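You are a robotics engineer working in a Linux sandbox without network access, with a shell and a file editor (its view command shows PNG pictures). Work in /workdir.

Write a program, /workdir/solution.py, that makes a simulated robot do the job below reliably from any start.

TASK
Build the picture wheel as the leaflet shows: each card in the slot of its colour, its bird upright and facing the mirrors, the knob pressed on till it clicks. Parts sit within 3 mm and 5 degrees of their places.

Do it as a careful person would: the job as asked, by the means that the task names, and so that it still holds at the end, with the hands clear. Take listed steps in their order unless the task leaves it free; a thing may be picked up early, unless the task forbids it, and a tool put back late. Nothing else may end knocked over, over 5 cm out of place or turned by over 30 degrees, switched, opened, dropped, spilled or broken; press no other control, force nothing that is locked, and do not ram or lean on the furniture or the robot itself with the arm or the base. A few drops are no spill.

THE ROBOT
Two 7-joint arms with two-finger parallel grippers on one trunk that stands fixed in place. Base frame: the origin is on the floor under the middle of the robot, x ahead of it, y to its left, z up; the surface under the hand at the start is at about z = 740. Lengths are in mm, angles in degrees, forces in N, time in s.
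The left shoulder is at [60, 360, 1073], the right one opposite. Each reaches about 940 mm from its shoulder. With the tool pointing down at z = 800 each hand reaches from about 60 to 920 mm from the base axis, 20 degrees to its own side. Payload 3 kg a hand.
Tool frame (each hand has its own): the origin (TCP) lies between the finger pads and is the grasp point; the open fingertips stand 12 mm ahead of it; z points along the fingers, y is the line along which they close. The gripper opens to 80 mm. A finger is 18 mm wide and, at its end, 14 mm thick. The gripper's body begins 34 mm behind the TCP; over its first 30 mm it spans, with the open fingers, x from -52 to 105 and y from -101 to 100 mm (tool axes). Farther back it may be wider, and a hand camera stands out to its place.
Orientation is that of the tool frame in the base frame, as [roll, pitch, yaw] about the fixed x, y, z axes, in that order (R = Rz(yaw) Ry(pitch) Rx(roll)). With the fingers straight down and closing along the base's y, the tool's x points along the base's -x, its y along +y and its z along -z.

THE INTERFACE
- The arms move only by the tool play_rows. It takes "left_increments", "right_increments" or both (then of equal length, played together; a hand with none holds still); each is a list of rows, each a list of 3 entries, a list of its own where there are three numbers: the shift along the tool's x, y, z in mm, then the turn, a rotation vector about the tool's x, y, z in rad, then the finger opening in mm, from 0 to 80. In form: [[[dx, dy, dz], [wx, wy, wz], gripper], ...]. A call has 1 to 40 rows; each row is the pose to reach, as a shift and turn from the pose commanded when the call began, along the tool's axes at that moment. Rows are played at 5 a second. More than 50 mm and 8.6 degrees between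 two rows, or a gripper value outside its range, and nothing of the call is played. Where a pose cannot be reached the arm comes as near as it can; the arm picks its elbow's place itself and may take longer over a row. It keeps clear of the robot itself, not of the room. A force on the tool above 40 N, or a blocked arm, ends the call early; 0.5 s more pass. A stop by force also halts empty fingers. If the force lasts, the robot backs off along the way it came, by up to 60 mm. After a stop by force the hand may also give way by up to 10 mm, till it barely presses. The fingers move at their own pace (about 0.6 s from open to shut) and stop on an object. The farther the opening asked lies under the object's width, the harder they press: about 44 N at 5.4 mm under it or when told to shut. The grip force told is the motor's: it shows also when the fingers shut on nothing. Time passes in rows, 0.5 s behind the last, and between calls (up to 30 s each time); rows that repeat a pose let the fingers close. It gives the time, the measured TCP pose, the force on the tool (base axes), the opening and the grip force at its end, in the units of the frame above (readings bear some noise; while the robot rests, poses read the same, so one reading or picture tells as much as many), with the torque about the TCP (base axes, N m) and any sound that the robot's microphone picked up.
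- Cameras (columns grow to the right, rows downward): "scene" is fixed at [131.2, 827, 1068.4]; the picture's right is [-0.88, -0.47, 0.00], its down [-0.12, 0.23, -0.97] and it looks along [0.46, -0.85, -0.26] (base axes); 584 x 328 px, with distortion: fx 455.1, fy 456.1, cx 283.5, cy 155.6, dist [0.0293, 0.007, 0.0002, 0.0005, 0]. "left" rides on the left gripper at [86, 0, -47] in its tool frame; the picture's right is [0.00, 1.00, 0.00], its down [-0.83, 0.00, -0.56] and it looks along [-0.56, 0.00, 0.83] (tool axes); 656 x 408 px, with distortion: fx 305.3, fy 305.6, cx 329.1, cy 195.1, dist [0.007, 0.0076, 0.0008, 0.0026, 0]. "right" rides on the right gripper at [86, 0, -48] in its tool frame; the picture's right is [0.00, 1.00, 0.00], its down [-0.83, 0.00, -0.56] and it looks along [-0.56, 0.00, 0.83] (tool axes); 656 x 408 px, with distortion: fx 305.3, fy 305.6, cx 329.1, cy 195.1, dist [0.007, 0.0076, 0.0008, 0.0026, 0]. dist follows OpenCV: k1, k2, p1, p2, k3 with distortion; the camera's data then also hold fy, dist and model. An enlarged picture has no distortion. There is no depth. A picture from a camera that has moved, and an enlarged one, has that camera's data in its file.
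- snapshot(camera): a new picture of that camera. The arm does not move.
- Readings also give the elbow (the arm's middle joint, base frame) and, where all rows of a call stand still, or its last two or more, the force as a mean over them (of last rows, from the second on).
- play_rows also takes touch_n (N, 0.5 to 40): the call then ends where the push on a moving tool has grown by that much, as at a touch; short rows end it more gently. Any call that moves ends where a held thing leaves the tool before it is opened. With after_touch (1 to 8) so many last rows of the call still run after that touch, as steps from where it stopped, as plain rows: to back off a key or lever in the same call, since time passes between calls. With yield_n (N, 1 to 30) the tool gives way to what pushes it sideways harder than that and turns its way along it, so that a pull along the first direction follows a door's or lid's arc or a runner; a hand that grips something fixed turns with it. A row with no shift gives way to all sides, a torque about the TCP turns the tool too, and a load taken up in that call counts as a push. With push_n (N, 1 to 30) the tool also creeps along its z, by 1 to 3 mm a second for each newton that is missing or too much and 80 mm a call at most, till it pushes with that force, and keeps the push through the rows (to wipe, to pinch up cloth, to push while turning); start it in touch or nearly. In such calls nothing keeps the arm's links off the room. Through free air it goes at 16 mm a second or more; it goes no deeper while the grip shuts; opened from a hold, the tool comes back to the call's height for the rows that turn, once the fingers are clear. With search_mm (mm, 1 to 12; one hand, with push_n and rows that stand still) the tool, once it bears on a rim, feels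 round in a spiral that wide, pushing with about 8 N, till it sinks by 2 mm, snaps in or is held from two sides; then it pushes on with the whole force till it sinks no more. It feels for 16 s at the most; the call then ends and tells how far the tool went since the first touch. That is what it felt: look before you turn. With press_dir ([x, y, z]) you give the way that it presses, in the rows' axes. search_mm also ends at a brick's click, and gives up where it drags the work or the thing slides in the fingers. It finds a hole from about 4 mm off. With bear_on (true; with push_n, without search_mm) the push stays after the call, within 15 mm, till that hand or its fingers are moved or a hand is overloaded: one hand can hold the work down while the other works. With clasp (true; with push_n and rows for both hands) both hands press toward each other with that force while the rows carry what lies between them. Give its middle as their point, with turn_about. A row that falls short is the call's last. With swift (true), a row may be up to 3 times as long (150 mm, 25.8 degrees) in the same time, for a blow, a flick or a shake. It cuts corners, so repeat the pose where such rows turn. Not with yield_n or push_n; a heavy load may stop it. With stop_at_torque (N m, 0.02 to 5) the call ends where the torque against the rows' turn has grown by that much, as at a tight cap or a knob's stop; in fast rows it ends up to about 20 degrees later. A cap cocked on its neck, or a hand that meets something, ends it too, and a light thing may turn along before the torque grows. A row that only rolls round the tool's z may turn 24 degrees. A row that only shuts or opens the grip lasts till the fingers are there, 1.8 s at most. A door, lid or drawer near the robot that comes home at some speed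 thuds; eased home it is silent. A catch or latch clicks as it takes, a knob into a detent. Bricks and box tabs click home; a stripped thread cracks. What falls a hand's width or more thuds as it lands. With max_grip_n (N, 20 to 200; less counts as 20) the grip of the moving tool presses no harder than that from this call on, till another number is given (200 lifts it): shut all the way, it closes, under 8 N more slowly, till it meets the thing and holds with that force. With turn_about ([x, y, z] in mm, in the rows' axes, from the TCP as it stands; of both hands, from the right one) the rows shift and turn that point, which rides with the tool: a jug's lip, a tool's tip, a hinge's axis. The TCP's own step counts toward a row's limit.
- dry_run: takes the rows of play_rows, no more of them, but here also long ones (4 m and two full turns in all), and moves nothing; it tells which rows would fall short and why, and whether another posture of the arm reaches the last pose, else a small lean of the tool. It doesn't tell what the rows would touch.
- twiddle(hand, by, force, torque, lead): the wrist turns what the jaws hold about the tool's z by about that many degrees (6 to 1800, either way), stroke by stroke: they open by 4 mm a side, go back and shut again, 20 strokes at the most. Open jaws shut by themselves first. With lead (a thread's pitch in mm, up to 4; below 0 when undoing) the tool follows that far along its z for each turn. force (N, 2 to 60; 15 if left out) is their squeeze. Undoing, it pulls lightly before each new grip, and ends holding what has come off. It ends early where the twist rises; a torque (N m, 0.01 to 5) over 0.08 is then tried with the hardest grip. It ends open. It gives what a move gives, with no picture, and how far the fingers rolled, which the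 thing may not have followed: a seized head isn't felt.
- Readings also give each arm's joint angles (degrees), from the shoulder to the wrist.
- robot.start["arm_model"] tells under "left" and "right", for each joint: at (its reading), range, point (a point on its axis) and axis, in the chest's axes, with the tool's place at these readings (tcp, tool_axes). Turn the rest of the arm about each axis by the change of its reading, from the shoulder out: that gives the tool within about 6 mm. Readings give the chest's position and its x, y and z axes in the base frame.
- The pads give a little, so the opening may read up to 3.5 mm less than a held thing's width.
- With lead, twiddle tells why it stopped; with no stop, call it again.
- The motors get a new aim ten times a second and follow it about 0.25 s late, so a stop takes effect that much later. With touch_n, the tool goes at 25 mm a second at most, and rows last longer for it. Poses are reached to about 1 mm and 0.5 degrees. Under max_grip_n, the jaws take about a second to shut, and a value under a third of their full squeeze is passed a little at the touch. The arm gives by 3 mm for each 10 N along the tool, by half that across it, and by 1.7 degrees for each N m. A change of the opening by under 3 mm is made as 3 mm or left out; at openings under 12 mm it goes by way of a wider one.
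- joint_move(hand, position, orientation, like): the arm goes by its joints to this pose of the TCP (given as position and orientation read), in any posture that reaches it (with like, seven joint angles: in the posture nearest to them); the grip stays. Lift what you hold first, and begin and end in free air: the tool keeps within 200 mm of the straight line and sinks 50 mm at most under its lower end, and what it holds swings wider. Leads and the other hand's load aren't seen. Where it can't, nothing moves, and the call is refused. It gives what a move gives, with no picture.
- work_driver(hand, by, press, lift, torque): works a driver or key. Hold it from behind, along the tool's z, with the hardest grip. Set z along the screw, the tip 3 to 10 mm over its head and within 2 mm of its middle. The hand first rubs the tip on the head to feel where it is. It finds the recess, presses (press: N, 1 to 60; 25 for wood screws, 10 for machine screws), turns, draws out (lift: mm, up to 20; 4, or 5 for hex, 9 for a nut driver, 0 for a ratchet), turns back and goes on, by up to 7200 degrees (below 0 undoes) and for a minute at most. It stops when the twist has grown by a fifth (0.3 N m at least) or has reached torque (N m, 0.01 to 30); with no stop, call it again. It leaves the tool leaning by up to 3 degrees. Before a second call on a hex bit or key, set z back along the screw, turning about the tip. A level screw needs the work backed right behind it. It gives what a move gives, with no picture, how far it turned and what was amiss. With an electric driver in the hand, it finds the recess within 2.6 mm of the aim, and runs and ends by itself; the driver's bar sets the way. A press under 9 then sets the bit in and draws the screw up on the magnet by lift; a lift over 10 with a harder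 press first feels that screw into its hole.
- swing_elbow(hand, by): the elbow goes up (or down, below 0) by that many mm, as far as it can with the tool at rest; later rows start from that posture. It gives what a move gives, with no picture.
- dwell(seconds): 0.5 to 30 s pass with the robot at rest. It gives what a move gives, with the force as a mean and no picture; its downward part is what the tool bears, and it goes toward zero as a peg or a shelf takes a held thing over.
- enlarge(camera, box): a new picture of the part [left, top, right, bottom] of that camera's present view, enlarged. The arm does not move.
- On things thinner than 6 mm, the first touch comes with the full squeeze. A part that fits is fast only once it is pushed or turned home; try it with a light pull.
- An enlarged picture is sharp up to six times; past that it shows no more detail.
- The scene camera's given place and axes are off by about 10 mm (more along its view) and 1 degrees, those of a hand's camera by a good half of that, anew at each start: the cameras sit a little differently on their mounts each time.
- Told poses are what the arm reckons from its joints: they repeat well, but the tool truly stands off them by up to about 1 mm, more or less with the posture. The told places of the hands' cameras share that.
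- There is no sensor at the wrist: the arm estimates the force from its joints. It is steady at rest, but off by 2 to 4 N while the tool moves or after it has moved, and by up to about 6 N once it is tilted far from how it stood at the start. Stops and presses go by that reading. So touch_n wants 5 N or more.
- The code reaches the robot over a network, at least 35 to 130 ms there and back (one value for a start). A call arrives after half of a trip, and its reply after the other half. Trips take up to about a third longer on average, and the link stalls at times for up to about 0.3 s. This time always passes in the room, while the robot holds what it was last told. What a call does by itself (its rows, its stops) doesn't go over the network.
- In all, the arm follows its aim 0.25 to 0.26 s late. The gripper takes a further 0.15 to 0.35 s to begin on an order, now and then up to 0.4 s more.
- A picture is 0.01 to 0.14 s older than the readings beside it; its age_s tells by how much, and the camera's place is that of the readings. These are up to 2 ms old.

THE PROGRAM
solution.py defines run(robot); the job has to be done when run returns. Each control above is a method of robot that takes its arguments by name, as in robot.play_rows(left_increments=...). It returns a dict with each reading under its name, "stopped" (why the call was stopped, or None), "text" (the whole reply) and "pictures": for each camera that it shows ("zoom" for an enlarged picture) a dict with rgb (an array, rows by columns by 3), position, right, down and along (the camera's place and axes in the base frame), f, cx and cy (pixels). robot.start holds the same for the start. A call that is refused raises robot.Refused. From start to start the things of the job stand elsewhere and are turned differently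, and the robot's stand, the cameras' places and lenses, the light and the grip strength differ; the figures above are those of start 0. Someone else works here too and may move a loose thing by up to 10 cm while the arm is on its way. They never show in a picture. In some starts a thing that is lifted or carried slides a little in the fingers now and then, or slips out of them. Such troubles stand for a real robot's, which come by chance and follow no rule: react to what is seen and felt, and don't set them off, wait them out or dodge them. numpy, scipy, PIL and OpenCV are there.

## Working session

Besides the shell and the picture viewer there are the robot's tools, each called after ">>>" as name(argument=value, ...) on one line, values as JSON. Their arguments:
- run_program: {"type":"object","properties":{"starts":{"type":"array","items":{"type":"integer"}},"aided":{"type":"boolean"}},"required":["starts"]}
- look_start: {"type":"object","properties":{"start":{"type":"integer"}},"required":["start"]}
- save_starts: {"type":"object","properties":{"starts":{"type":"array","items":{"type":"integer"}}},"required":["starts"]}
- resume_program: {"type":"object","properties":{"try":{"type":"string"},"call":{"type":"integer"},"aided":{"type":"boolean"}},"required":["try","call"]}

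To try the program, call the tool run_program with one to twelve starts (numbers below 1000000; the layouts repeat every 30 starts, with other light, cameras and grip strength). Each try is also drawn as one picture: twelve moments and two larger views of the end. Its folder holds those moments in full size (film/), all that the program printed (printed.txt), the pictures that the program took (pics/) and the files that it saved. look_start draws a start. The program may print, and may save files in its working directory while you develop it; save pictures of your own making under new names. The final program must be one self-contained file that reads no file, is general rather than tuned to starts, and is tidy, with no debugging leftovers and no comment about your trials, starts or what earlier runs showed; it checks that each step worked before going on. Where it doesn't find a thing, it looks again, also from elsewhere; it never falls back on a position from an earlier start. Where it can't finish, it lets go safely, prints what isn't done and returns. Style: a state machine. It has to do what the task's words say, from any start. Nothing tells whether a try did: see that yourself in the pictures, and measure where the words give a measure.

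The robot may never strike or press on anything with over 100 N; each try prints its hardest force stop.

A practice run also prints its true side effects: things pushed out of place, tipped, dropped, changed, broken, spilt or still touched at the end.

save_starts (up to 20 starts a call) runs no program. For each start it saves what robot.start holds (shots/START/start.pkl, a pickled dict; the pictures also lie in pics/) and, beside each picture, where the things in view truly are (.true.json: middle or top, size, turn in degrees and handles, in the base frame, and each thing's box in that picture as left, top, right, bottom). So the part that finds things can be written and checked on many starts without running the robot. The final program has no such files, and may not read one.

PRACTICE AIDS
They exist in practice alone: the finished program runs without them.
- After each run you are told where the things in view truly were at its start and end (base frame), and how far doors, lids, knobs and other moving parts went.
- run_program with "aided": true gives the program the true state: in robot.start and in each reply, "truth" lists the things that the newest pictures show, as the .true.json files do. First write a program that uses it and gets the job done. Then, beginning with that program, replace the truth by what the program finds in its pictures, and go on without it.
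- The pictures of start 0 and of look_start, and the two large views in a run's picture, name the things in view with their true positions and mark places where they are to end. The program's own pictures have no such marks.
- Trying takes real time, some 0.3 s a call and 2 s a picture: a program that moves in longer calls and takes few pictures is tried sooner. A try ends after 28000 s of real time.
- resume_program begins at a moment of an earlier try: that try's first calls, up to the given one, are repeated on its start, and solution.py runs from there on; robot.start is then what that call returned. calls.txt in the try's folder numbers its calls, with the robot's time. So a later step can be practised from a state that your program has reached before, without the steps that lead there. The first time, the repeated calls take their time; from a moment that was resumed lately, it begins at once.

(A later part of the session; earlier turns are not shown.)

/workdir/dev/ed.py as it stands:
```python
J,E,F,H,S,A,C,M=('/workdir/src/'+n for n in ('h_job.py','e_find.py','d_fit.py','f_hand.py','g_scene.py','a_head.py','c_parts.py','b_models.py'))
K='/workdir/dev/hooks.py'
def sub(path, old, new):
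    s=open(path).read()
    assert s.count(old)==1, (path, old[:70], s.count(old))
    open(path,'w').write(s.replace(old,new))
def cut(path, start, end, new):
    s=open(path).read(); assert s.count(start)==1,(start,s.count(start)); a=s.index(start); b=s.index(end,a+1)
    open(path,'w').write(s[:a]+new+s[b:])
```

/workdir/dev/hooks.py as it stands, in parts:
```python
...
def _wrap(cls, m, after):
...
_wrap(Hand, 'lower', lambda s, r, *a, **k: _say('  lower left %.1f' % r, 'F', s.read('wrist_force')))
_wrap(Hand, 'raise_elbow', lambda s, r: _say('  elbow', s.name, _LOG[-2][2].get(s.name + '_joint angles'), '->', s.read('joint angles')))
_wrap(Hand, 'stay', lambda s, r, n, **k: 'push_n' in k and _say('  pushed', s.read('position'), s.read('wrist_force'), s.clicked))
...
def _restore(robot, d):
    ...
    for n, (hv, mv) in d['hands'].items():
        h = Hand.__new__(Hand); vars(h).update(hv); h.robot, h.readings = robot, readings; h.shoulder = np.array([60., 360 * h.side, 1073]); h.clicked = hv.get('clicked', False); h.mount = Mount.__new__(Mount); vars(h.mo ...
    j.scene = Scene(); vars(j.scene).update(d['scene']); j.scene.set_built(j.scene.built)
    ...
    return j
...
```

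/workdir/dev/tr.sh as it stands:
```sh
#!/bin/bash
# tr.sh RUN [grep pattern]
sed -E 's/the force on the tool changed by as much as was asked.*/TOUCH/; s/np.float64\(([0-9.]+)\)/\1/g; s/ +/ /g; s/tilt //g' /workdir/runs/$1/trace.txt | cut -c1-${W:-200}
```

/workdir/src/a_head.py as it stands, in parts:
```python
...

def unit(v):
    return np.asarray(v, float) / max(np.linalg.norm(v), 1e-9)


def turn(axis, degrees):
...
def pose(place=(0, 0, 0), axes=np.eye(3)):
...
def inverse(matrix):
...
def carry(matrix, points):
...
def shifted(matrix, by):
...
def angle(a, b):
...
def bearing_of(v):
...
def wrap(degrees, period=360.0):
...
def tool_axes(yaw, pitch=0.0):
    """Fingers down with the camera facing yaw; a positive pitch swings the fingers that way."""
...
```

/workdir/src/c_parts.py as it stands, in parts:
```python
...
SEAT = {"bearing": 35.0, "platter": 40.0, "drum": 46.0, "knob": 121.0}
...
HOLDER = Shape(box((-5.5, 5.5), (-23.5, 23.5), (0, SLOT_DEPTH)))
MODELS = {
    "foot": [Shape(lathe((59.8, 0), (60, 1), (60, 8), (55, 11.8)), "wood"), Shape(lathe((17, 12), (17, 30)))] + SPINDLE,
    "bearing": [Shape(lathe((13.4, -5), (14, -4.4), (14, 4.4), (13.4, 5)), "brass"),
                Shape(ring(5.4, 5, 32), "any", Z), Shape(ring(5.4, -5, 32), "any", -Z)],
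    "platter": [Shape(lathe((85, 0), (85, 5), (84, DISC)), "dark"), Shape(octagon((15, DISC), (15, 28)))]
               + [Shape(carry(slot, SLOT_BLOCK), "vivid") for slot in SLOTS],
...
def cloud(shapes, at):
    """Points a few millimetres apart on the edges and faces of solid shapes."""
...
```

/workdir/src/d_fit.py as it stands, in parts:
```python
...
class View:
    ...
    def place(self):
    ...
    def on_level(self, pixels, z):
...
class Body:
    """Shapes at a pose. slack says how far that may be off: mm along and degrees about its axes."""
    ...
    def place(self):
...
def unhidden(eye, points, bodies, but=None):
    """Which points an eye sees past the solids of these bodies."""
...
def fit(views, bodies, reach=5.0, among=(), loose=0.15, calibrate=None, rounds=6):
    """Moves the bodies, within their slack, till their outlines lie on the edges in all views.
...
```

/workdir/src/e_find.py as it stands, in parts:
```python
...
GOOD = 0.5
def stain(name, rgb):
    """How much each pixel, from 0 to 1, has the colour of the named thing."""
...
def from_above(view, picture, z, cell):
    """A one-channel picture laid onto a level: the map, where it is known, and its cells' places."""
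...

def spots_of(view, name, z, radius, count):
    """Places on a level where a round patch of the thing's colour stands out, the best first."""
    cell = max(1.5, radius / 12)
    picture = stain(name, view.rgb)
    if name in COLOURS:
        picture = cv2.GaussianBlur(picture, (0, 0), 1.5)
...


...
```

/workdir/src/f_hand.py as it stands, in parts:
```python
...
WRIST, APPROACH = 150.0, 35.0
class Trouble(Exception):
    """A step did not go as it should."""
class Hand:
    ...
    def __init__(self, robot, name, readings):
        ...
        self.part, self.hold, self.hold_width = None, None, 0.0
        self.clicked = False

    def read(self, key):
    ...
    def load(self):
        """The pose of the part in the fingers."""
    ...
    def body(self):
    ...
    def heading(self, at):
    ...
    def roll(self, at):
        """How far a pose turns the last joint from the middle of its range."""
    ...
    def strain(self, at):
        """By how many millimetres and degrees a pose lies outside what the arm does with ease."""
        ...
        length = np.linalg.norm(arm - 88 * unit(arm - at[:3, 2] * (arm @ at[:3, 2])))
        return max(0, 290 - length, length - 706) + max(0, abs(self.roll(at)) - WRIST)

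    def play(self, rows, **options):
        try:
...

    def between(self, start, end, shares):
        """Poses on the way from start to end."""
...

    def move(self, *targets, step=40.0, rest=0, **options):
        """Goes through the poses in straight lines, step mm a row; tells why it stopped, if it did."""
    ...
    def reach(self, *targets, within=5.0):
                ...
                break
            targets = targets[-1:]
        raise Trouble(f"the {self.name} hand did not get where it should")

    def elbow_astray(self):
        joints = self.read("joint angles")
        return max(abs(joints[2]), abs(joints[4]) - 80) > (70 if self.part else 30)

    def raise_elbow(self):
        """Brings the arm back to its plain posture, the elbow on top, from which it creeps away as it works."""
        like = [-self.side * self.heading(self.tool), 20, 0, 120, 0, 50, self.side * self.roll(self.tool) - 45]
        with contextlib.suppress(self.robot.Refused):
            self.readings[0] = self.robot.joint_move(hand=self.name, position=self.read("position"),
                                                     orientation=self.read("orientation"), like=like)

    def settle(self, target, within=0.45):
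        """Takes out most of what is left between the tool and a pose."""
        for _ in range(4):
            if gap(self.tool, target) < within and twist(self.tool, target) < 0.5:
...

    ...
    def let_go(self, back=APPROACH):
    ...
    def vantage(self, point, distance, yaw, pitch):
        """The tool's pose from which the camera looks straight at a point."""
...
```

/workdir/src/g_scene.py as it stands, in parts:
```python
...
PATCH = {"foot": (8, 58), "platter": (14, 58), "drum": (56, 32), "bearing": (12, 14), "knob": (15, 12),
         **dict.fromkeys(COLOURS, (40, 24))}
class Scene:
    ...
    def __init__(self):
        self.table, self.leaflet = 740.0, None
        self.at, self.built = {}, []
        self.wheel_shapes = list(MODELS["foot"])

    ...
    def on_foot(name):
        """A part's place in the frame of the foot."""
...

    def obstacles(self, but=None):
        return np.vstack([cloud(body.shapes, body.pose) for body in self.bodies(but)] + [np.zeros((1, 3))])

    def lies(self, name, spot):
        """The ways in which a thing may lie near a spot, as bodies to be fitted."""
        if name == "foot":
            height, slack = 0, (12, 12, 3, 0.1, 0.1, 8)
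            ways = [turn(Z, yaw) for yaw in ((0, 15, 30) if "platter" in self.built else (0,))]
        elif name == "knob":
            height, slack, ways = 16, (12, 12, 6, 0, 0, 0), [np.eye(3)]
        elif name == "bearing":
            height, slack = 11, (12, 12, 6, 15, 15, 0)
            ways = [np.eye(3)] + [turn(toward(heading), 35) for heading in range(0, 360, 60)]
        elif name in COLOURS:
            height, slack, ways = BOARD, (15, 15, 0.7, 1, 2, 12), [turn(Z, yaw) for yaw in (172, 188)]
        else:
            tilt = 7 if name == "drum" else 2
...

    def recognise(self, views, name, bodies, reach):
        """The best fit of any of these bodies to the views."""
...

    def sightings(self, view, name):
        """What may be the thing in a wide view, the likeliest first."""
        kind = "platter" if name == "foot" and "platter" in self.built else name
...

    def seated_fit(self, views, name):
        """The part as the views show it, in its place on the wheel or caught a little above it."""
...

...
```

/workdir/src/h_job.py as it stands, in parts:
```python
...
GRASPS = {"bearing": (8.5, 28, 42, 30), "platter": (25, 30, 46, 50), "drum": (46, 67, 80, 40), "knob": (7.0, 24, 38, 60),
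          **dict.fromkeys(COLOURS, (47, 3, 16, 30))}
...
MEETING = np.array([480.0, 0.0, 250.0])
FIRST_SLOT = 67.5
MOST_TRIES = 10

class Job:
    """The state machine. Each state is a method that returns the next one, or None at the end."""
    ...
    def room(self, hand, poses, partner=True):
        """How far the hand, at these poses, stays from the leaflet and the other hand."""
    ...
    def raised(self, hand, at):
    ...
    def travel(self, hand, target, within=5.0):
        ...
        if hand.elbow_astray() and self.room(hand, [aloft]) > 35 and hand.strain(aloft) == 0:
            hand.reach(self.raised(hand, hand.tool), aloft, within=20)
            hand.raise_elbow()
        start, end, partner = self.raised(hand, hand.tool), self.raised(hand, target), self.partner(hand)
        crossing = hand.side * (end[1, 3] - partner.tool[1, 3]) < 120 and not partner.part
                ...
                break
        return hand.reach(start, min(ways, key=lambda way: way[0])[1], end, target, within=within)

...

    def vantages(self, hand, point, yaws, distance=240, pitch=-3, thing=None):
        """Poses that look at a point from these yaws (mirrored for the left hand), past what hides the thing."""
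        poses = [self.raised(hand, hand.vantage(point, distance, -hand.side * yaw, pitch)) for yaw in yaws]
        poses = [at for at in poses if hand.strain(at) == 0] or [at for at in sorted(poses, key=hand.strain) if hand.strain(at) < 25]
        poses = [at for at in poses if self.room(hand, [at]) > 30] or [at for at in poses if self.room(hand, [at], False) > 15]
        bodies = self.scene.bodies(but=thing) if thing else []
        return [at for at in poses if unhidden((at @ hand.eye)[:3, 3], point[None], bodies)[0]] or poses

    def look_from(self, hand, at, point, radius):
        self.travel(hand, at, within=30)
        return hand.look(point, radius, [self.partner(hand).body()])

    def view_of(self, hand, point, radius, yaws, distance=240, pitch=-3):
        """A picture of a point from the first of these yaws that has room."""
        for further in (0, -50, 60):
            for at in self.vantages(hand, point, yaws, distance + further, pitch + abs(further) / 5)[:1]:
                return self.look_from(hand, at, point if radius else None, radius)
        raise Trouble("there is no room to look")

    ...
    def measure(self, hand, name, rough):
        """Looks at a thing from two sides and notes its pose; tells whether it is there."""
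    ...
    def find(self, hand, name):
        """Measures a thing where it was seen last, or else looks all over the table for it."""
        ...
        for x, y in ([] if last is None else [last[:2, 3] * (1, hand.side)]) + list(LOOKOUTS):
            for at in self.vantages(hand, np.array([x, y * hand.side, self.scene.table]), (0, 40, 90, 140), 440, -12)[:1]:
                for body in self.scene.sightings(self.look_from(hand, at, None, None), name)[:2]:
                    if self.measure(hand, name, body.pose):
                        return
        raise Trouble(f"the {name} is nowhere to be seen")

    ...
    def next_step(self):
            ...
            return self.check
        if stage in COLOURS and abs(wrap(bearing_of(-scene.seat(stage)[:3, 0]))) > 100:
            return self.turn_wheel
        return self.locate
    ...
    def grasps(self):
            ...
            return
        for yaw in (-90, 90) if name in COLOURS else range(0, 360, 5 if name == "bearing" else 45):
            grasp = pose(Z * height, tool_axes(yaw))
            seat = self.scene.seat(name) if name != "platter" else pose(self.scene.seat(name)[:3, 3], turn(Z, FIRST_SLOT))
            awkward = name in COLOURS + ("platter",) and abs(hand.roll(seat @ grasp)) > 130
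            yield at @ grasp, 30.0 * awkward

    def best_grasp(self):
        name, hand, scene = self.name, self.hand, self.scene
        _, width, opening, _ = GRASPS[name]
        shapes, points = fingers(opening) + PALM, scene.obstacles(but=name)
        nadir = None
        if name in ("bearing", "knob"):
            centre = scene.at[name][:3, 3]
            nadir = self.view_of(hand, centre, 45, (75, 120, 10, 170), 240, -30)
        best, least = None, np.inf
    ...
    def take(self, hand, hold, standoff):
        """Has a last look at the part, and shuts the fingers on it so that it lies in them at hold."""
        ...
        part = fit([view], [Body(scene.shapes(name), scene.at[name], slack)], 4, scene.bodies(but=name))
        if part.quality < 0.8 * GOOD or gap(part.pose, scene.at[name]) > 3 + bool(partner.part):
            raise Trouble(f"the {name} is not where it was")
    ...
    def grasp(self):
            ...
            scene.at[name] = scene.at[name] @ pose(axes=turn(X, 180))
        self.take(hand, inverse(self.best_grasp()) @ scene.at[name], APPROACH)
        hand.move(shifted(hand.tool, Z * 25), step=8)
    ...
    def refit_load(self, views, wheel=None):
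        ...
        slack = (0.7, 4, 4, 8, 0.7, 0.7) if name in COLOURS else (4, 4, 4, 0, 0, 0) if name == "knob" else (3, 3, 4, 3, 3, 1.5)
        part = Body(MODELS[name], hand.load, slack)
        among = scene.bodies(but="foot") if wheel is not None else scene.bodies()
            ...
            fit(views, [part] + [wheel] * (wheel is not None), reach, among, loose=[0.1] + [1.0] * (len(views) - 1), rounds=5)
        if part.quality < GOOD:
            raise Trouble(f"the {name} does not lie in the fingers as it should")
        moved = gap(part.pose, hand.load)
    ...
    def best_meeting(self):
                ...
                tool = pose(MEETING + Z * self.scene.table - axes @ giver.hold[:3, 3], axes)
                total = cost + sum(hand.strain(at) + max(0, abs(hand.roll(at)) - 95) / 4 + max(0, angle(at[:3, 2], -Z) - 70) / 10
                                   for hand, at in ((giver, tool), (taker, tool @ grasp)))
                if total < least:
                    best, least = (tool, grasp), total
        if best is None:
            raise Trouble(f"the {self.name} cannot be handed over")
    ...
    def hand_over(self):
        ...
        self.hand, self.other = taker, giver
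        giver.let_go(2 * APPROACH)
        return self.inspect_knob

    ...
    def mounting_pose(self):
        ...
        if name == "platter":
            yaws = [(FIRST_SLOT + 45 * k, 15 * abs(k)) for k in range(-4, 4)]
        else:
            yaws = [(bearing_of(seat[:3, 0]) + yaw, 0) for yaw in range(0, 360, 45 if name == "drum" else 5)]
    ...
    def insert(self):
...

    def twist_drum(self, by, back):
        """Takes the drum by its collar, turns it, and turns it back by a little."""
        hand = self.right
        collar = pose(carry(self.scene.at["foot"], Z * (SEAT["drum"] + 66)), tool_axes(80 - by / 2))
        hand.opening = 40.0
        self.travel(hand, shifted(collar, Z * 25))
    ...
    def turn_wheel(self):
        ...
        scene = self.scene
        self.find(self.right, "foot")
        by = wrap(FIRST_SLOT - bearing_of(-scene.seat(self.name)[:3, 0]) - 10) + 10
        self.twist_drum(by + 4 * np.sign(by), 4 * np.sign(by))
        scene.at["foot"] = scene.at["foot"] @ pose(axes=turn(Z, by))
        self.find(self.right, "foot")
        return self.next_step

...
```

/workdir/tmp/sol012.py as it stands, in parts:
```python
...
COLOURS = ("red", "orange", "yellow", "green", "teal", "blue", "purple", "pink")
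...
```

View /workdir/start0/pics/000_scene.png

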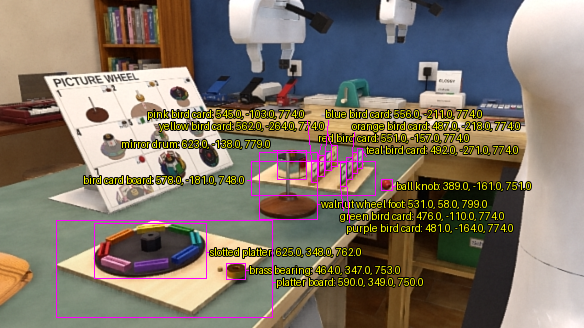

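```bash
cd /workdir && python - <<'E'
import json,glob,numpy as np
for s in range(30):
    T={}
    for f in glob.glob(f'shots/{s}/pics/*.true.json'):
        d=json.load(open(f)); d=d if isinstance(d,list) else d.get('things',d)
        for t in d: T[t['name']]=t
    g=lambda n:(np.round(T[n].get('centre',T[n].get('top')))[:2].astype(int).tolist() if n in T else None)
    C=np.array([t['centre'] for n,t in T.items() if n.endswith('bird card')])
    print(s,'foot',g('walnut wheel foot'),'brg',g('brass bearing'),'pl',g('slotted platter'),'drum',g('mirror drum'),'knob',g('ball knob'),'cards x',C[:,0].min(),C[:,0].max(),'y',C[:,1].min(),C[:,1].max(), 'yaw',[t['yaw'] for n,t in T.items() if n=='red bird card'], len(T))
print(T.keys()); print(T['red bird card'])
E
```

```text
0 foot [531, 58] brg [464, 347] pl [625, 348] drum [623, -138] knob [389, -161] cards x 476.0 562.0 y -271.0 -103.0 yaw [-84.0] 15
1 foot [632, 30] brg [506, 381] pl [644, 289] drum [698, -277] knob [633, -333] cards x 493.0 585.0 y -356.0 -186.0 yaw [-98.0] 15
2 foot [454, 73] brg [451, 318] pl [615, 326] drum [694, -70] knob [717, -301] cards x 495.0 567.0 y -294.0 -131.0 yaw [-91.0] 15
3 foot [485, 90] brg [485, 319] pl [620, 316] drum [651, -201] knob [705, -382] cards x 491.0 564.0 y -299.0 -135.0 yaw [-89.0] 15
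4 foot [372, -8] brg [386, 336] pl [519, 312] drum [549, -187] knob [640, -293] cards x 385.0 455.0 y -291.0 -129.0 yaw [-90.0] 15
5 foot [518, 30] brg [419, 358] pl [549, 322] drum [551, -103] knob [584, -326] cards x 424.0 497.0 y -287.0 -124.0 yaw [-89.0] 15
6 foot [604, -21] brg [459, 214] pl [623, 213] drum [681, -288] knob [702, -375] cards x 467.0 558.0 y -376.0 -206.0 yaw [-82.0] 16
7 foot [428, 14] brg [429, 329] pl [586, 312] drum [655, -59] knob [671, -320] cards x 435.0 505.0 y -291.0 -129.0 yaw [-90.0] 14
8 foot [631, 74] brg [535, 428] pl [679, 315] drum [736, -70] knob [466, -206] cards x 535.0 605.0 y -291.0 -129.0 yaw [-90.0] 15
9 foot [372, 26] brg [361, 343] pl [531, 315] drum [606, -91] knob [615, -260] cards x 394.0 464.0 y -295.0 -133.0 yaw [-90.0] 16
10 foot [662, 4] brg [596, 436] pl [738, 339] drum [809, -223] knob [557, -292] cards x 607.0 682.0 y -288.0 -123.0 yaw [-92.0] 15
11 foot [501, 96] brg [458, 369] pl [625, 334] drum [693, -132] knob [623, -277] cards x 478.0 560.0 y -306.0 -139.0 yaw [-94.0] 15
12 foot [600, 43] brg [553, 306] pl [687, 314] drum [775, -154] knob [539, -149] cards x 570.0 655.0 y -291.0 -123.0 yaw [-85.0] 15
13 foot [514, -46] brg [530, 384] pl [682, 290] drum [651, -170] knob [774, -253] cards x 522.0 597.0 y -327.0 -163.0 yaw [-92.0] 16
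14 foot [566, 17] brg [586, 431] pl [733, 346] drum [797, -109] knob [544, -286] cards x 613.0 692.0 y -302.0 -137.0 yaw [-93.0] 15
15 foot [574, 90] brg [494, 332] pl [628, 351] drum [593, -189] knob [713, -263] cards x 454.0 525.0 y -307.0 -145.0 yaw [-90.0] 16
16 foot [485, 64] brg [453, 341] pl [608, 352] drum [673, -153] knob [455, -293] cards x 489.0 586.0 y -302.0 -130.0 yaw [-100.0] 15
17 foot [514, -75] brg [412, 233] pl [575, 242] drum [650, -353] knob [573, -375] cards x 438.0 521.0 y -402.0 -235.0 yaw [-95.0] 16
18 foot [653, 21] brg [521, 270] pl [690, 261] drum [731, -207] knob [701, -317] cards x 507.0 581.0 y -350.0 -186.0 yaw [-88.0] 16
19 foot [617, -73] brg [592, 303] pl [727, 216] drum [809, -240] knob [799, -430] cards x 585.0 655.0 y -391.0 -229.0 yaw [-90.0] 14
20 foot [610, 85] brg [501, 319] pl [665, 320] drum [752, -67] knob [519, -261] cards x 551.0 635.0 y -273.0 -105.0 yaw [-95.0] 16
21 foot [459, 71] brg [412, 390] pl [583, 336] drum [579, -115] knob [674, -145] cards x 424.0 498.0 y -299.0 -136.0 yaw [-91.0] 15
22 foot [579, -29] brg [523, 278] pl [673, 217] drum [738, -145] knob [572, -368] cards x 538.0 621.0 y -399.0 -232.0 yaw [-95.0] 15
23 foot [379, 49] brg [376, 344] pl [511, 352] drum [526, -92] knob [546, -265] cards x 389.0 465.0 y -295.0 -131.0 yaw [-92.0] 16
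24 foot [507, -45] brg [447, 294] pl [581, 280] drum [642, -184] knob [552, -352] cards x 423.0 499.0 y -350.0 -185.0 yaw [-88.0] 16
25 foot [411, 96] brg [388, 305] pl [522, 324] drum [595, -189] knob [491, -318] cards x 386.0 477.0 y -294.0 -124.0 yaw [-98.0] 16
26 foot [572, 44] brg [420, 341] pl [554, 322] drum [590, -185] knob [395, -342] cards x 450.0 520.0 y -300.0 -138.0 yaw [-90.0] 15
27 foot [440, 74] brg [476, 368] pl [598, 367] drum [582, -127] knob [361, -361] cards x 358.0 430.0 y -296.0 -133.0 yaw [-91.0] 15
28 foot [437, 39] brg [397, 344] pl [532, 351] drum [554, -113] knob [589, -329] cards x 394.0 466.0 y -286.0 -123.0 yaw [-91.0] 16
29 foot [517, 66] brg [363, 305] pl [525, 317] drum [497, -97] knob [623, -202] cards x 350.0 430.0 y -297.0 -131.0 yaw [-94.0] 15
dict_keys(['walnut wheel foot', 'brass bearing', 'slotted platter', 'mirror drum', 'red bird card', 'orange bird card', 'yellow bird card', 'green bird card', 'teal bird card', 'blue bird card', 'purple bird card', 'pink bird card', 'ball knob', 'bird card board', 'platter board'])
{'name': 'red bird card', 'centre': [426.0, -189.0, 774.0], 'size': [40.0, 3.0, 52.0], 'yaw': -94.0, 'tilt': 0, 'foot_top_z': [748.0, 800.0], 'box': [79, 93, 146, 112]}
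```

```bash
cd /workdir && python - <<'E'
import pickle,numpy as np
d=pickle.load(open('shots/0/start.pkl','rb'))
print(d['arm_model']['right'])
print(d['arm_model']['left']['range'])
print(d['pictures']['scene'].keys())
E
ls tmp/*.py dev/
```

```text
{'at': [-0.1, -30.75, -0.34, 147.62, -0.18, 63.17, -0.44], 'range': [[-164.0, 164.0], [-99.0, 99.0], [-164.0, 164.0], [6.0, 174.0], [-164.0, 164.0], [-33.0, 179.0], [-209.0, 119.0]], 'point': [[60.0, -360.0, 0.0], [60.0, -360.0, 0.0], [-101.6, -359.7, 271.6], [-30.7, -360.3, 313.8], [349.2, -362.6, 213.8], [349.2, -362.6, 213.8], [437.1, -363.1, 106.7]], 'axis': [[0.0, 0.0, 1.0], [0.0017, 1.0, 0.0], [-0.5113, 0.0009, 0.8594], [0.0068, 1.0, 0.003], [0.892, -0.0047, -0.452], [0.0054, 1.0, 0.0003], [-0.0006, 0.0003, -1.0]], 'slides': [False, False, False, False, False, False, False], 'tcp': [437.0, -363.0, 6.7], 'tool_axes': [[-1.0, -0.0022, 0.0006], [-0.0022, 1.0, 0.0003], [-0.0006, 0.0003, -1.0]]}
[[-164.0, 164.0], [-99.0, 99.0], [-164.0, 164.0], [6.0, 174.0], [-164.0, 164.0], [-33.0, 179.0], [-209.0, 119.0]]
dict_keys(['position', 'right', 'down', 'along', 'f', 'cx', 'cy', 'fy', 'dist', 'model', 'age_s', 'rgb'])
tmp/c.py
tmp/chk.py
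tmp/d1.py
tmp/exp1.py
tmp/sol012.py
tmp/t_meet.py

dev/:
base.py
build.py
cols.py
dims.py
dims2.py
ed.py
errs.py
ex1.py
ex2.py
ex3.py
ex4.py
fk.py
hd.py
hooks.py
joints.py
knob.sh
layouts.py
mont.py
moved.py
pic.py
replay.py
sum.py
t_find.py
tr.sh
truth.py
```

```bash
cd /workdir && python dev/moved.py 010 011 012 013 015 024 2>&1 | cut -c1-400; cat tmp/t_meet.py; cat dev/joints.py; python dev/joints.py 024_start26 370 392 right | cut -c1-170
```

```text
010_start0 #332 SLIP [554.7, -207.7, 823.2]
Traceback (most recent call last):
  File "/workdir/dev/moved.py", line 5, in <module>
    L=pickle.load(open(d+'/rec.pkl','rb')); first={}; near=set(); out=[]
                  ~~~~^^^^^^^^^^^^^^^^^^^
FileNotFoundError: [Errno 2] No such file or directory: '/workdir/runs/011_start2/rec.pkl'
import sys,pickle,time,copy; sys.path.insert(0,'/workdir/dev')
import build
G={'__name__':'x','_LIVE':True}; exec(build.s,G); globals().update({k:v for k,v in G.items() if not k.startswith('__')})
for _ in range(5):
    t=pose((0,0,0),Rotation.random().as_matrix()); assert abs(wrap(yaw_of(t)-bearing_of(align(t[:3,2],-Z)@t[:3,1])+90))<1e-3
S=[x for x in pickle.load(open('runs/015_start8/snaps.pkl','rb')) if x[0]==371][0]; L=pickle.load(open('runs/015_start8/rec.pkl','rb'))
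class R: start=L[371][2]; clock=0
j=G['_restore'](R,S[2])
for al,az in [(180,0),(157,180),(137,180),(117,180),(105,180),(117,90),(117,-90),(117,0),(137,45),(137,135),(90,180),(78,180),(40,0),(40,90)]:
    h=turn(Z,az)@turn(Y,al)@Z; j.hand.hold=pose((0,0,7),align(-Z,h)); t=time.time(); print(al,az,end=''); j.best_meeting(); 
print(time.time()-t)
import sys,pickle,numpy as np
np.set_printoptions(precision=0,suppress=True,linewidth=200)
from scipy.spatial.transform import Rotation
L=pickle.load(open(f'runs/{sys.argv[1]}/rec.pkl','rb')); lo,hi=int(sys.argv[2]),int(sys.argv[3]); h=sys.argv[4] if len(sys.argv)>4 else 'right'
for i,(m,kw,r) in enumerate(L):
    if lo<=i<=hi and isinstance(r,dict) and (h+'_increments' in kw or kw.get('hand')==h):
        R=Rotation.from_euler('xyz',r[h+'_orientation'],degrees=True).as_matrix()
        yaw=np.degrees(np.arctan2(R[1,1],R[0,1]))-90
        print(i,np.array(r[h+'_position']),'yaw %.0f lean %.0f'%(yaw%360,np.degrees(np.arccos(-R[2,2]))),np.array(r[h+'_joint angles']),np.array(r[h+'_elbow']))
370 [ 400. -342.  783.] yaw 350 lean 30 [ 10.  18.  -9. 145.  11.  47.   2.] [ 234. -341. 1349.]
371 [491. -96. 959.] yaw 142 lean 59 [ -69.   60.   86.  148. -149.   33.   -6.] [ 235. -589. 1226.]
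372 [481.  -8. 992.] yaw 181 lean 75 [ -42.   67.   67.  116. -138.  -26.  -39.] [ 338. -505. 1165.]
379 [482.  -8. 992.] yaw 181 lean 75 [ -41.   67.   67.  116. -138.  -26.  -38.] [ 338. -503. 1167.]
380 [ 481.  -76. 1010.] yaw 181 lean 75 [ -50.   62.   68.  119. -141.  -33.  -35.] [ 306. -538. 1192.]
383 [ 480.  -75. 1008.] yaw 180 lean 54 [ -46.   45.   71.  114. -162.  -33.   -1.] [ 286. -479. 1277.]
384 [ 479.  -74. 1008.] yaw 180 lean 52 [ -44.   43.   70.  114. -162.  -33.    0.] [ 283. -469. 1285.]
387 [ 477.  -74. 1007.] yaw 180 lean 50 [ -44.   41.   70.  115. -162.  -33.    1.] [ 279. -464. 1292.]
388 [ 477.  -73. 1006.] yaw 180 lean 48 [ -43.   39.   69.  114. -162.  -33.    3.] [ 275. -453. 1301.]
391 [ 476.  -73. 1005.] yaw 180 lean 47 [ -42.   37.   68.  115. -162.  -33.    4.] [ 272. -447. 1306.]
392 [ 475.  -72. 1004.] yaw 180 lean 46 [ -41.   36.   68.  115. -162.  -33.    4.] [ 268. -440. 1311.]
```

```bash
cd /workdir && python dev/moved.py 012 013 015 024 2>&1 | cut -c1-400; W=160 dev/tr.sh 015_start0 | grep -n -B8 -A14 "left the tool" | head -70; W=160 dev/tr.sh 010_start0 | grep -n -B4 -A8 "left the tool" | head -40
```

```text
015_start0 #640 SLIP [461.7, -106.4, 1046.4]
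024_start10 #13 walnut wheel foot [662.   4. 799.]->[732.  22. 799.]
024_start14 #96 mirror drum [ 797. -109.  778.]->[820. -62. 773.]
295-[inspect_knob knob] #633 t=1046
296- load moved 1.4 hold [-0.6 0.6 8.1] lean 0.0 REL [0.7 1.5 1.2] q [0.78]
297- hole [-0.9 4.8 -8.7] alpha 30 score 0.07 43
298- hole [ 8.2 -5.7 1.1] alpha 96 score 0.18 43
299- load moved 0.8 hold [0.1 0.5 7.8] lean 0.0 REL [ 0.7 1.1 -0. ] q [0.97]
300- hole [-0.3 4.9 -8.7] alpha 29 score 0.07 65
301- hole [ 8.6 -1.6 4.8] alpha 119 score 0.25 65
302-[set_down knob] #639 t=1054
303: #640 right [461.7, -106.4, 1046.4] F [-1.2, 1.2, 0.7] w 0.0 heard: thud | stopped in row 11 (right hand): the held thing left the tool; the commanded pose is n
304- TROUBLE the knob slipped out of the fingers #640 q [0.97]
305-[recover knob] #640 t=1057
306- #641 right [461.4, -106.9, 1046.1] F [-1.1, 0.7, 0.2] w 13.0 heard: thud
307-[locate knob] #642 t=1059
308- measure knob False [ 461.7 -106.4 747.8] q 0.06
309- TROUBLE the knob is nowhere to be seen #660 q [0.06]
310-[recover knob] #660 t=1087
311-[locate knob] #660 t=1087
312- measure knob False [ 461.7 -106.4 747.8] q 0.04
313- TROUBLE the knob is nowhere to be seen #678 q [0.04]
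314-[recover knob] #678 t=1115
315-[locate knob] #678 t=1115
316- measure knob False [ 461.7 -106.4 747.8] q 0.08
317- elbow right [29.9, 21.2, -40.6, 91.8, 11.6, 84.0, -12.7] -> [-3.3, 17.0, -1.3, 91.9, -0.5, 83.2, -4.5]
161- measure blue True [ 556.1 -209.3 746.7] ERR [ 0.3 2. -1.3] 1/0 dyaw -0.8 q 0.90
162-[grasp blue] #325 t=471
163- grasp at [ 556.4 -208.8 797.7] yaw -265 lean 1
164- lower left 0.4 F [-0.9, 0.5, -0.7]
165: #332 right [554.7, -207.7, 823.2] F [0.2, 0.7, -0.5] w 0.0 stopped in row 4 (right hand): the held thing left the tool; the commanded pose is now the measured 
166- TROUBLE the blue slipped out of the fingers #332 q [0.98]
167-[recover blue] #332 t=482
168-[locate blue] #334 t=484
169- measure blue True [ 555.7 -208.6 746.5] ERR [ 0.1 1.7 -1.5] 1/0 dyaw -0.4 q 0.90
170-[grasp blue] #340 t=493
171- grasp at [ 556.5 -208. 797.5] yaw -265 lean 1
172- lower left -0.1 F [-0.3, 1.0, 0.9]
173-[inspect_card blue] #346 t=502
```

```bash
cd /workdir && cp -r src src_bak2 && cat > tmp/e1.py <<'E'
import sys; sys.path.insert(0,'/workdir/dev')
from ed import *
import ed
print(ed.J,ed.E,ed.F,ed.H,ed.S)
# ---- hand
sub(H,'max(0, 290 - length, length - 706)','max(0, 240 - length, length - 706)')
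sub(H,'        self.clicked = False\n','        self.clicked = self.stuck = False\n')
sub(H,'''            targets = targets[-1:]
        raise Trouble''','''            targets = targets[-1:]
        self.stuck = not stopped
        raise Trouble''')
cut(H,'    def elbow_astray(self):','    def settle(','''    def elbow_astray(self):
        joints = self.read("joint angles")
        return self.stuck or abs(joints[2]) > (70 if self.part else 30) or abs(joints[4]) > 115 or joints[5] < -25

    def raise_elbow(self, at):
        """Goes to a pose in the arm's plain posture, the elbow on top, from which it creeps away as it works."""
        like = [-self.side * self.heading(at), 20, 0, 120, 0, 50, self.side * self.roll(at) - 45]
        orientation = Rotation.from_matrix(at[:3, :3]).as_euler("xyz", degrees=True)
        self.stuck = False
        with contextlib.suppress(self.robot.Refused):
            self.note(self.robot.joint_move(hand=self.name, position=(at[:3, 3] - self.mount.offset).tolist(),
                                            orientation=orientation.tolist(), like=like))

''')
cut(H,'    def play(self, rows','    def between(','''    def note(self, reply):
        """Takes in the readings after a move; tells why that stopped, if it did."""
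        self.readings[0] = reply
        self.clicked |= any(sound in str(reply.get("heard")) for sound in ("snap", "click"))
        if self.part and self.opening == 0 and self.width < 0.5 * self.hold_width:
            part, self.part = self.part, None
            raise Trouble(f"the {part} slipped out of the fingers")
        return reply["stopped"]

    def play(self, rows, **options):
        try:
            return self.note(self.robot.play_rows(**{f"{self.name}_increments": rows}, **options))
        except self.robot.Refused as refusal:
            raise Trouble(f"a move was refused: {refusal}") from refusal

''')
# ---- find
cut(E,'def spots_of(','    cell = max(1.5','''def spots_of(view, name, z, radius, count, where):
    """Places on a level where a round patch of the thing's colour stands out in the marked pixels, the best first."""
''')
sub(E,'''    picture = stain(name, view.rgb)
    if name in COLOURS:''','''    picture = stain(name, view.rgb) * where
    if name in COLOURS:''')
# ---- scene
sub(S,'''        self.table, self.leaflet = 740.0, None
        self.at, self.built = {}, []
''','''        self.table, self.corners, self.leaflet = 740.0, np.zeros((0, 2)), None
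        self.at, self.holders, self.built = {}, {}, []
''')
cut(S,'    def obstacles(self','    def lies(','''    def obstacles(self, but=None):
        bodies = self.bodies(but) + [Body([HOLDER], at) for name, at in self.holders.items() if name != but]
        return np.vstack([cloud(body.shapes, body.pose) for body in bodies] + [np.zeros((1, 3))])

    def over_table(self, view):
        """Adds what a view shows of the table to its known corners, and marks the pixels that look onto it."""
        green, _, places = from_above(view, stain("table", view.rgb), self.table, 5.0)
        points = np.vstack([self.corners, places[cv2.morphologyEx(np.uint8(green > 0.9), cv2.MORPH_OPEN, np.ones((7, 7), np.uint8)) > 0, :2]])
        pixels = np.stack(np.meshgrid(*map(np.arange, view.size)), axis=-1)
        if len(points) < 3:
            return np.ones(pixels.shape[:2], bool)
        hull = ConvexHull(points)
        self.corners = points[hull.vertices]
        return (view.on_level(pixels, self.table)[..., :2] @ hull.equations[:, :2].T + hull.equations[:, 2]).max(axis=-1) < 3

''')
cut(S,'    def sightings(self','    def seated_fit(','''    def sightings(self, view, name, where):
        """What may be the thing in the marked pixels of a wide view, the likeliest first."""
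        kind = "platter" if name == "foot" and "platter" in self.built else name
        height, radius = PATCH[kind]
        spots = spots_of(view, kind, self.table + height + (SEAT["platter"] if kind != name else 0), radius, 5, where)
        spots = [spot for spot in spots if unhidden(view.place, spot[None], self.bodies(but=name))[0]]
        found = [self.recognise([view], name, self.lies(name, spot), 16) for spot in spots]
        return sorted((body for body in found if body.quality > 0.3), key=lambda body: -body.quality)

''')
E
python tmp/e1.py; grep -n "sightings" src/*.py dev/*.py
```

```text
/workdir/src/h_job.py /workdir/src/e_find.py /workdir/src/d_fit.py /workdir/src/f_hand.py /workdir/src/g_scene.py
src/g_scene.py:88:    def sightings(self, view, name, where):
src/h_job.py:143:                for body in self.scene.sightings(self.look_from(hand, at, None, None), name)[:2]:
src/h_job.py:152:                seen = self.scene.sightings(view, colour)
src/h_job.py:166:        seen = [body for view in overviews.values() for body in scene.sightings(view, "foot")]
src/h_job.py:178:            for body in scene.sightings(overviews[hand], name)[:1]:
```

```bash
cd /workdir && cat > tmp/e2.py <<'E'
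import sys; sys.path.insert(0,'/workdir/dev')
from ed import *
sub(S,'''    def sightings(self, view, name, where):
        """What may be the thing in the marked pixels of a wide view, the likeliest first."""''','''    def sightings(self, view, name):
        """What may be the thing in a wide view, the likeliest first."""''')
sub(S,'''        spots = spots_of(view, kind, self.table + height + (SEAT["platter"] if kind != name else 0), radius, 5, where)
''','''        level = self.table + height + (SEAT["platter"] if kind != name else 0)
        spots = spots_of(view, kind, level, radius, 5, self.over_table(view))
''')
# ---- job
sub(J,'FIRST_SLOT = 67.5\n','')
sub(J,'''            hand.reach(self.raised(hand, hand.tool), aloft, within=20)
            hand.raise_elbow()
''','''            hand.move(self.raised(hand, hand.tool), aloft)
            hand.raise_elbow(aloft)
''')
cut(J,'    def vantages(self','    def look_from(','''    def vantages(self, hand, point, yaws, distance=240, pitch=-3, thing=None):
        """Poses that look at a point from these yaws (mirrored for the left hand), those with a free view first."""
        bodies, found = self.scene.bodies(but=thing) if thing else [], []
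        for yaw in yaws:
            ways = []
            for nearer, lean in ((0, 0), (40, 0), (30, -18), (0, 18), (50, -32)):
                at = self.raised(hand, hand.vantage(point, distance - nearer, -hand.side * yaw, pitch + lean))
                if hand.strain(at) < 25 and self.room(hand, [at], False) > 15:
                    hidden = not unhidden((at @ hand.eye)[:3, 3], point[None], bodies)[0]
                    ways.append((2 * hidden + 2 * (hand.strain(at) > 0) + (self.room(hand, [at]) < 30), at))
                    if ways[-1][0] == 0:
                        break
            found += sorted(ways, key=first)[:1]
        return [at for _, at in sorted(found, key=first)]

''')
cut(J,'        for further in (0, -50, 60):','        raise Trouble("there is no room','''        for at in self.vantages(hand, point, yaws, distance, pitch)[:1]:
            return self.look_from(hand, at, point if radius else None, radius)
''')
sub(A,'def unit(v):','''def first(items):
    return items[0]


def unit(v):''')
sub(J,'key=lambda way: way[0])[1]','key=first)[1]')
sub(J,'''            for at in self.vantages(hand, np.array([x, y * hand.side, self.scene.table]), (0, 40, 90, 140), 440, -12)[:1]:
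                for body in self.scene.sightings(self.look_from(hand, at, None, None), name)[:2]:
                    if self.measure(hand, name, body.pose):
                        return
''','''            yaws = np.roll((0, 40, 90, 140), -self.tries[name])
            for at in self.vantages(hand, np.array([x, y * hand.side, self.scene.table]), yaws, 440, -12)[:1]:
                seen = self.scene.sightings(self.look_from(hand, at, None, None), name)
                if any(self.measure(hand, name, body.pose) for body in seen[:2] if hand.side * body.place[1] > -260):
                    return
''')
sub(J,'''        if stage in COLOURS and abs(wrap(bearing_of(-scene.seat(stage)[:3, 0]))) > 100:
''','''        if stage in COLOURS and not self.serves(bearing_of(-scene.seat(stage)[:3, 0])):
''')
cut(J,'        for yaw in (-90, 90) if name in COLOURS else range','    def best_grasp(','''        seat = self.scene.seat(name)
        if name == "platter":
            seat = pose(seat[:3, 3], turn(Z, self.first_slot()))
        for pitch in (0,) if name in COLOURS else (0, 12, -12, 24, -24):
            lift = height + abs(pitch) / 8 * (name != "drum")
            onward = min(hand.strain(seat @ pose(Z * (lift + 60), tool_axes(yaw, pitch))) for yaw in range(0, 360, 15))
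            for yaw in (-90, 90) if name in COLOURS else range(0, 360, 5 if name == "bearing" else 45):
                grasp = pose(Z * lift, tool_axes(yaw, pitch))
                awkward = name in COLOURS + ("platter",) and abs(hand.roll(seat @ grasp)) > 130
                yield at @ grasp, 30.0 * awkward + abs(pitch) / 2 + 2 * onward

''')
sub(J,'if part.quality < 0.8 * GOOD or gap','if part.quality < (0.5 if name in COLOURS else 0.8) * GOOD or gap')
sub(J,'''        self.take(hand, inverse(self.best_grasp())''','''        if name in COLOURS:
            scene.holders.setdefault(name, scene.at[name])
        self.take(hand, inverse(self.best_grasp())''')
cut(J,'        part = Body(MODELS[name], hand.load, slack)','        if part.quality < GOOD:\n            raise Trouble(f"the {name} does not lie','''        among, parts = scene.bodies(but="foot") if wheel is not None else scene.bodies(), []
        for slide in (0, 7, 14):
            parts.append(Body(MODELS[name], shifted(hand.load, slide * hand.tool[:3, 2]), slack))
            for reach in (6, 1.5):
                fit(views, parts[-1:] + [wheel] * (wheel is not None), reach, among, loose=[0.1] + [1.0] * (len(views) - 1), rounds=5)
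            if parts[-1].quality > 0.7:
                break
        part = max(parts, key=lambda body: body.quality)
''')
sub(J,'''                total = cost + sum(hand.strain(at) + max(0, abs(hand.roll(at)) - 95) / 4 + max(0, angle(at[:3, 2], -Z) - 70) / 10
                                   for hand, at in ((giver, tool), (taker, tool @ grasp)))
''','''                total = cost
                for hand, at in ((giver, tool), (taker, tool @ grasp)):
                    total += hand.strain(at) + max(0, abs(hand.roll(at) - 47 * hand.side) - 70) / 4
                    total += max(0, angle(at[:3, 2], -Z) - 70) / 10
''')
sub(J,'''        giver.let_go(2 * APPROACH)
''','''        giver.let_go()
        giver.move(giver.tool @ pose(-Z * 95))
''')
sub(J,'''            yaws = [(FIRST_SLOT + 45 * k, 15 * abs(k)) for k in range(-4, 4)]
''','''            red = self.first_slot()
            yaws = [(red + 45 * k, 15 * abs(k)) for k in range(-4, 4)]
''')
cut(J,'    def twist_drum(self','        hand.opening = 40.0','''    def serves(self, azimuth, margin=0):
        """Whether the right hand can put a card into a slot that lies this way from the spindle."""
        slots = [pose(self.scene.at["foot"][:3, 3], turn(Z, azimuth + off)) @ self.scene.on_foot("red") for off in (-margin, margin)]
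        tools = [slot @ pose(Z * (GRASPS["red"][0] + up), tool_axes(-90)) for slot in slots for up in (0, 85)]
        return abs(wrap(azimuth + 15)) < 115 - margin and max(map(self.right.strain, tools)) == 0

    def first_slot(self):
        """The way that a slot should lie from the spindle, for the hand to serve it and up to three after it."""
        def run(azimuth):
            return np.cumprod([self.serves(azimuth - 45 * k, 8) for k in range(4)]).sum()
        return max(np.arange(67.5, -125, -7.5), key=run)

    def twist_drum(self, by, back):
        """Takes the drum by its collar, turns it, and turns it back by a little."""
        top = carry(self.scene.at["foot"], Z * (SEAT["drum"] + 66))
        hand = min((self.right, self.left), key=lambda each: each.strain(pose(top, tool_axes(-80 * each.side))))
        collar = pose(top, tool_axes(-80 * hand.side - by / 2))
''')
sub(J,'''        by = wrap(FIRST_SLOT - bearing_of(''','''        by = wrap(self.first_slot() - bearing_of(''')
sub(J,'''        self.find(self.right, "foot")
        return self.next_step

    def straighten''','''        self.find(self.right, "foot")
        if not self.serves(bearing_of(-scene.seat(self.name)[:3, 0])):
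            raise Trouble("the wheel did not come round")
        return self.next_step

    def straighten''')
sub(J,'''        hand = self.right
        tool = min((self.scene.seat(colour) @ pose(Z * 55, tool_axes(yaw)) for yaw in (90, -90)), key=lambda at: abs(hand.roll(at)))
''','''        tools = [self.scene.seat(colour) @ pose(Z * 55, tool_axes(yaw)) for yaw in (90, -90)]
        hand, tool = min(itertools.product((self.right, self.left), tools),
                         key=lambda way: way[0].strain(way[1]) + way[0].side + abs(way[0].roll(way[1])) / 100)
''')
sub(K,"_wrap(Hand, 'raise_elbow', lambda s, r: _say","_wrap(Hand, 'raise_elbow', lambda s, r, at: _say")
sub(K,"h.clicked = hv.get('clicked', False);","h.clicked = hv.get('clicked', False); h.stuck = hv.get('stuck', False);")
E
python tmp/e2.py && python dev/build.py && cat > tmp/t_fs.py <<'E'
import sys,pickle,time,copy; sys.path.insert(0,'/workdir/dev')
import build
G={'__name__':'x','_LIVE':True}; exec(build.s,G); globals().update({k:v for k,v in G.items() if not k.startswith('__')})
class R: start=pickle.load(open('shots/0/start.pkl','rb')); clock=0
j=Job(R)
for f in [(531,58),(372,-8),(300,50),(662,4),(631,74),(610,85),(732,22),(700,150),(760,0),(450,190),(500,-170)]:
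    j.scene.at['foot']=pose((*f,740)); t=time.time(); a=j.first_slot(); print(f,a,[j.serves(a-45*k) for k in range(5)],'%.2f'%(time.time()-t))
j.scene.at['foot']=pose((566,17,740)); j.name='drum'; j.scene.at['drum']=pose((823,-55,740),turn(Z,10)); j.best_grasp()
j.scene.at['foot']=pose((760,60,740)); j.scene.at['drum']=pose((623,-155,740),turn(Z,10)); j.best_grasp()
j.scene.at['foot']=pose((560,60,740)); j.scene.at['drum']=pose((809,-223,740),turn(Z,10)); j.best_grasp()
E
python tmp/t_fs.py; python tmp/t_meet.py
```

```text
1767 lines
(531, 58) 67.5 [True, True, True, True, True] 0.02
(372, -8) 67.5 [True, True, True, True, True] 0.02
(300, 50) 67.5 [True, True, True, True, True] 0.02
(662, 4) 67.5 [True, True, True, True, True] 0.02
(631, 74) 67.5 [True, True, True, True, True] 0.02
(610, 85) 67.5 [True, True, True, True, True] 0.02
(732, 22) -60.0 [True, True, np.False_, np.False_, np.False_] 0.02
(700, 150) -90.0 [True, np.False_, np.False_, np.False_, np.False_] 0.02
(760, 0) -75.0 [True, True, np.False_, np.False_, np.False_] 0.02
(450, 190) 67.5 [True, True, True, True, True] 0.02
(500, -170) 67.5 [True, True, True, True, True] 0.02
  grasp at [823. -55. 786.] yaw 10 lean 12
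  grasp at [ 623. -155.  786.] yaw 55 lean 12
  grasp at [ 809. -223.  786.] yaw 55 lean 0
180 0  meeting: giver yaw 15 lean 90, taker yaw -105 lean 90 alpha 180 -> 0
157 180  meeting: giver yaw -34 lean 86, taker yaw -56 lean 86 alpha 157 -> 3
137 180  meeting: giver yaw -29 lean 86, taker yaw -61 lean 86 alpha 137 -> 13
117 180  meeting: giver yaw -252 lean 64, taker yaw -18 lean 64 alpha 117 -> 123
105 180  meeting: giver yaw -252 lean 64, taker yaw -18 lean 64 alpha 105 -> 135
117 90  meeting: giver yaw -254 lean 97, taker yaw -16 lean 97 alpha 117 -> 3
117 -90  meeting: giver yaw 18 lean 64, taker yaw -108 lean 64 alpha 117 -> 3
117 0  meeting: giver yaw -252 lean 64, taker yaw -18 lean 64 alpha 117 -> 3
137 45  meeting: giver yaw -255 lean 76, taker yaw -6 lean 76 alpha 137 -> 3
137 135  meeting: giver yaw -253 lean 104, taker yaw -25 lean 104 alpha 137 -> 3
90 180  meeting: giver yaw -252 lean 64, taker yaw -18 lean 64 alpha 90 -> 150
78 180  meeting: giver yaw -252 lean 64, taker yaw -18 lean 64 alpha 78 -> 162
40 0  meeting: giver yaw -26 lean 81, taker yaw -61 lean 81 alpha 40 -> 166
40 90  meeting: giver yaw 0 lean 70, taker yaw -90 lean 70 alpha 40 -> 180
0.025580167770385742
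```

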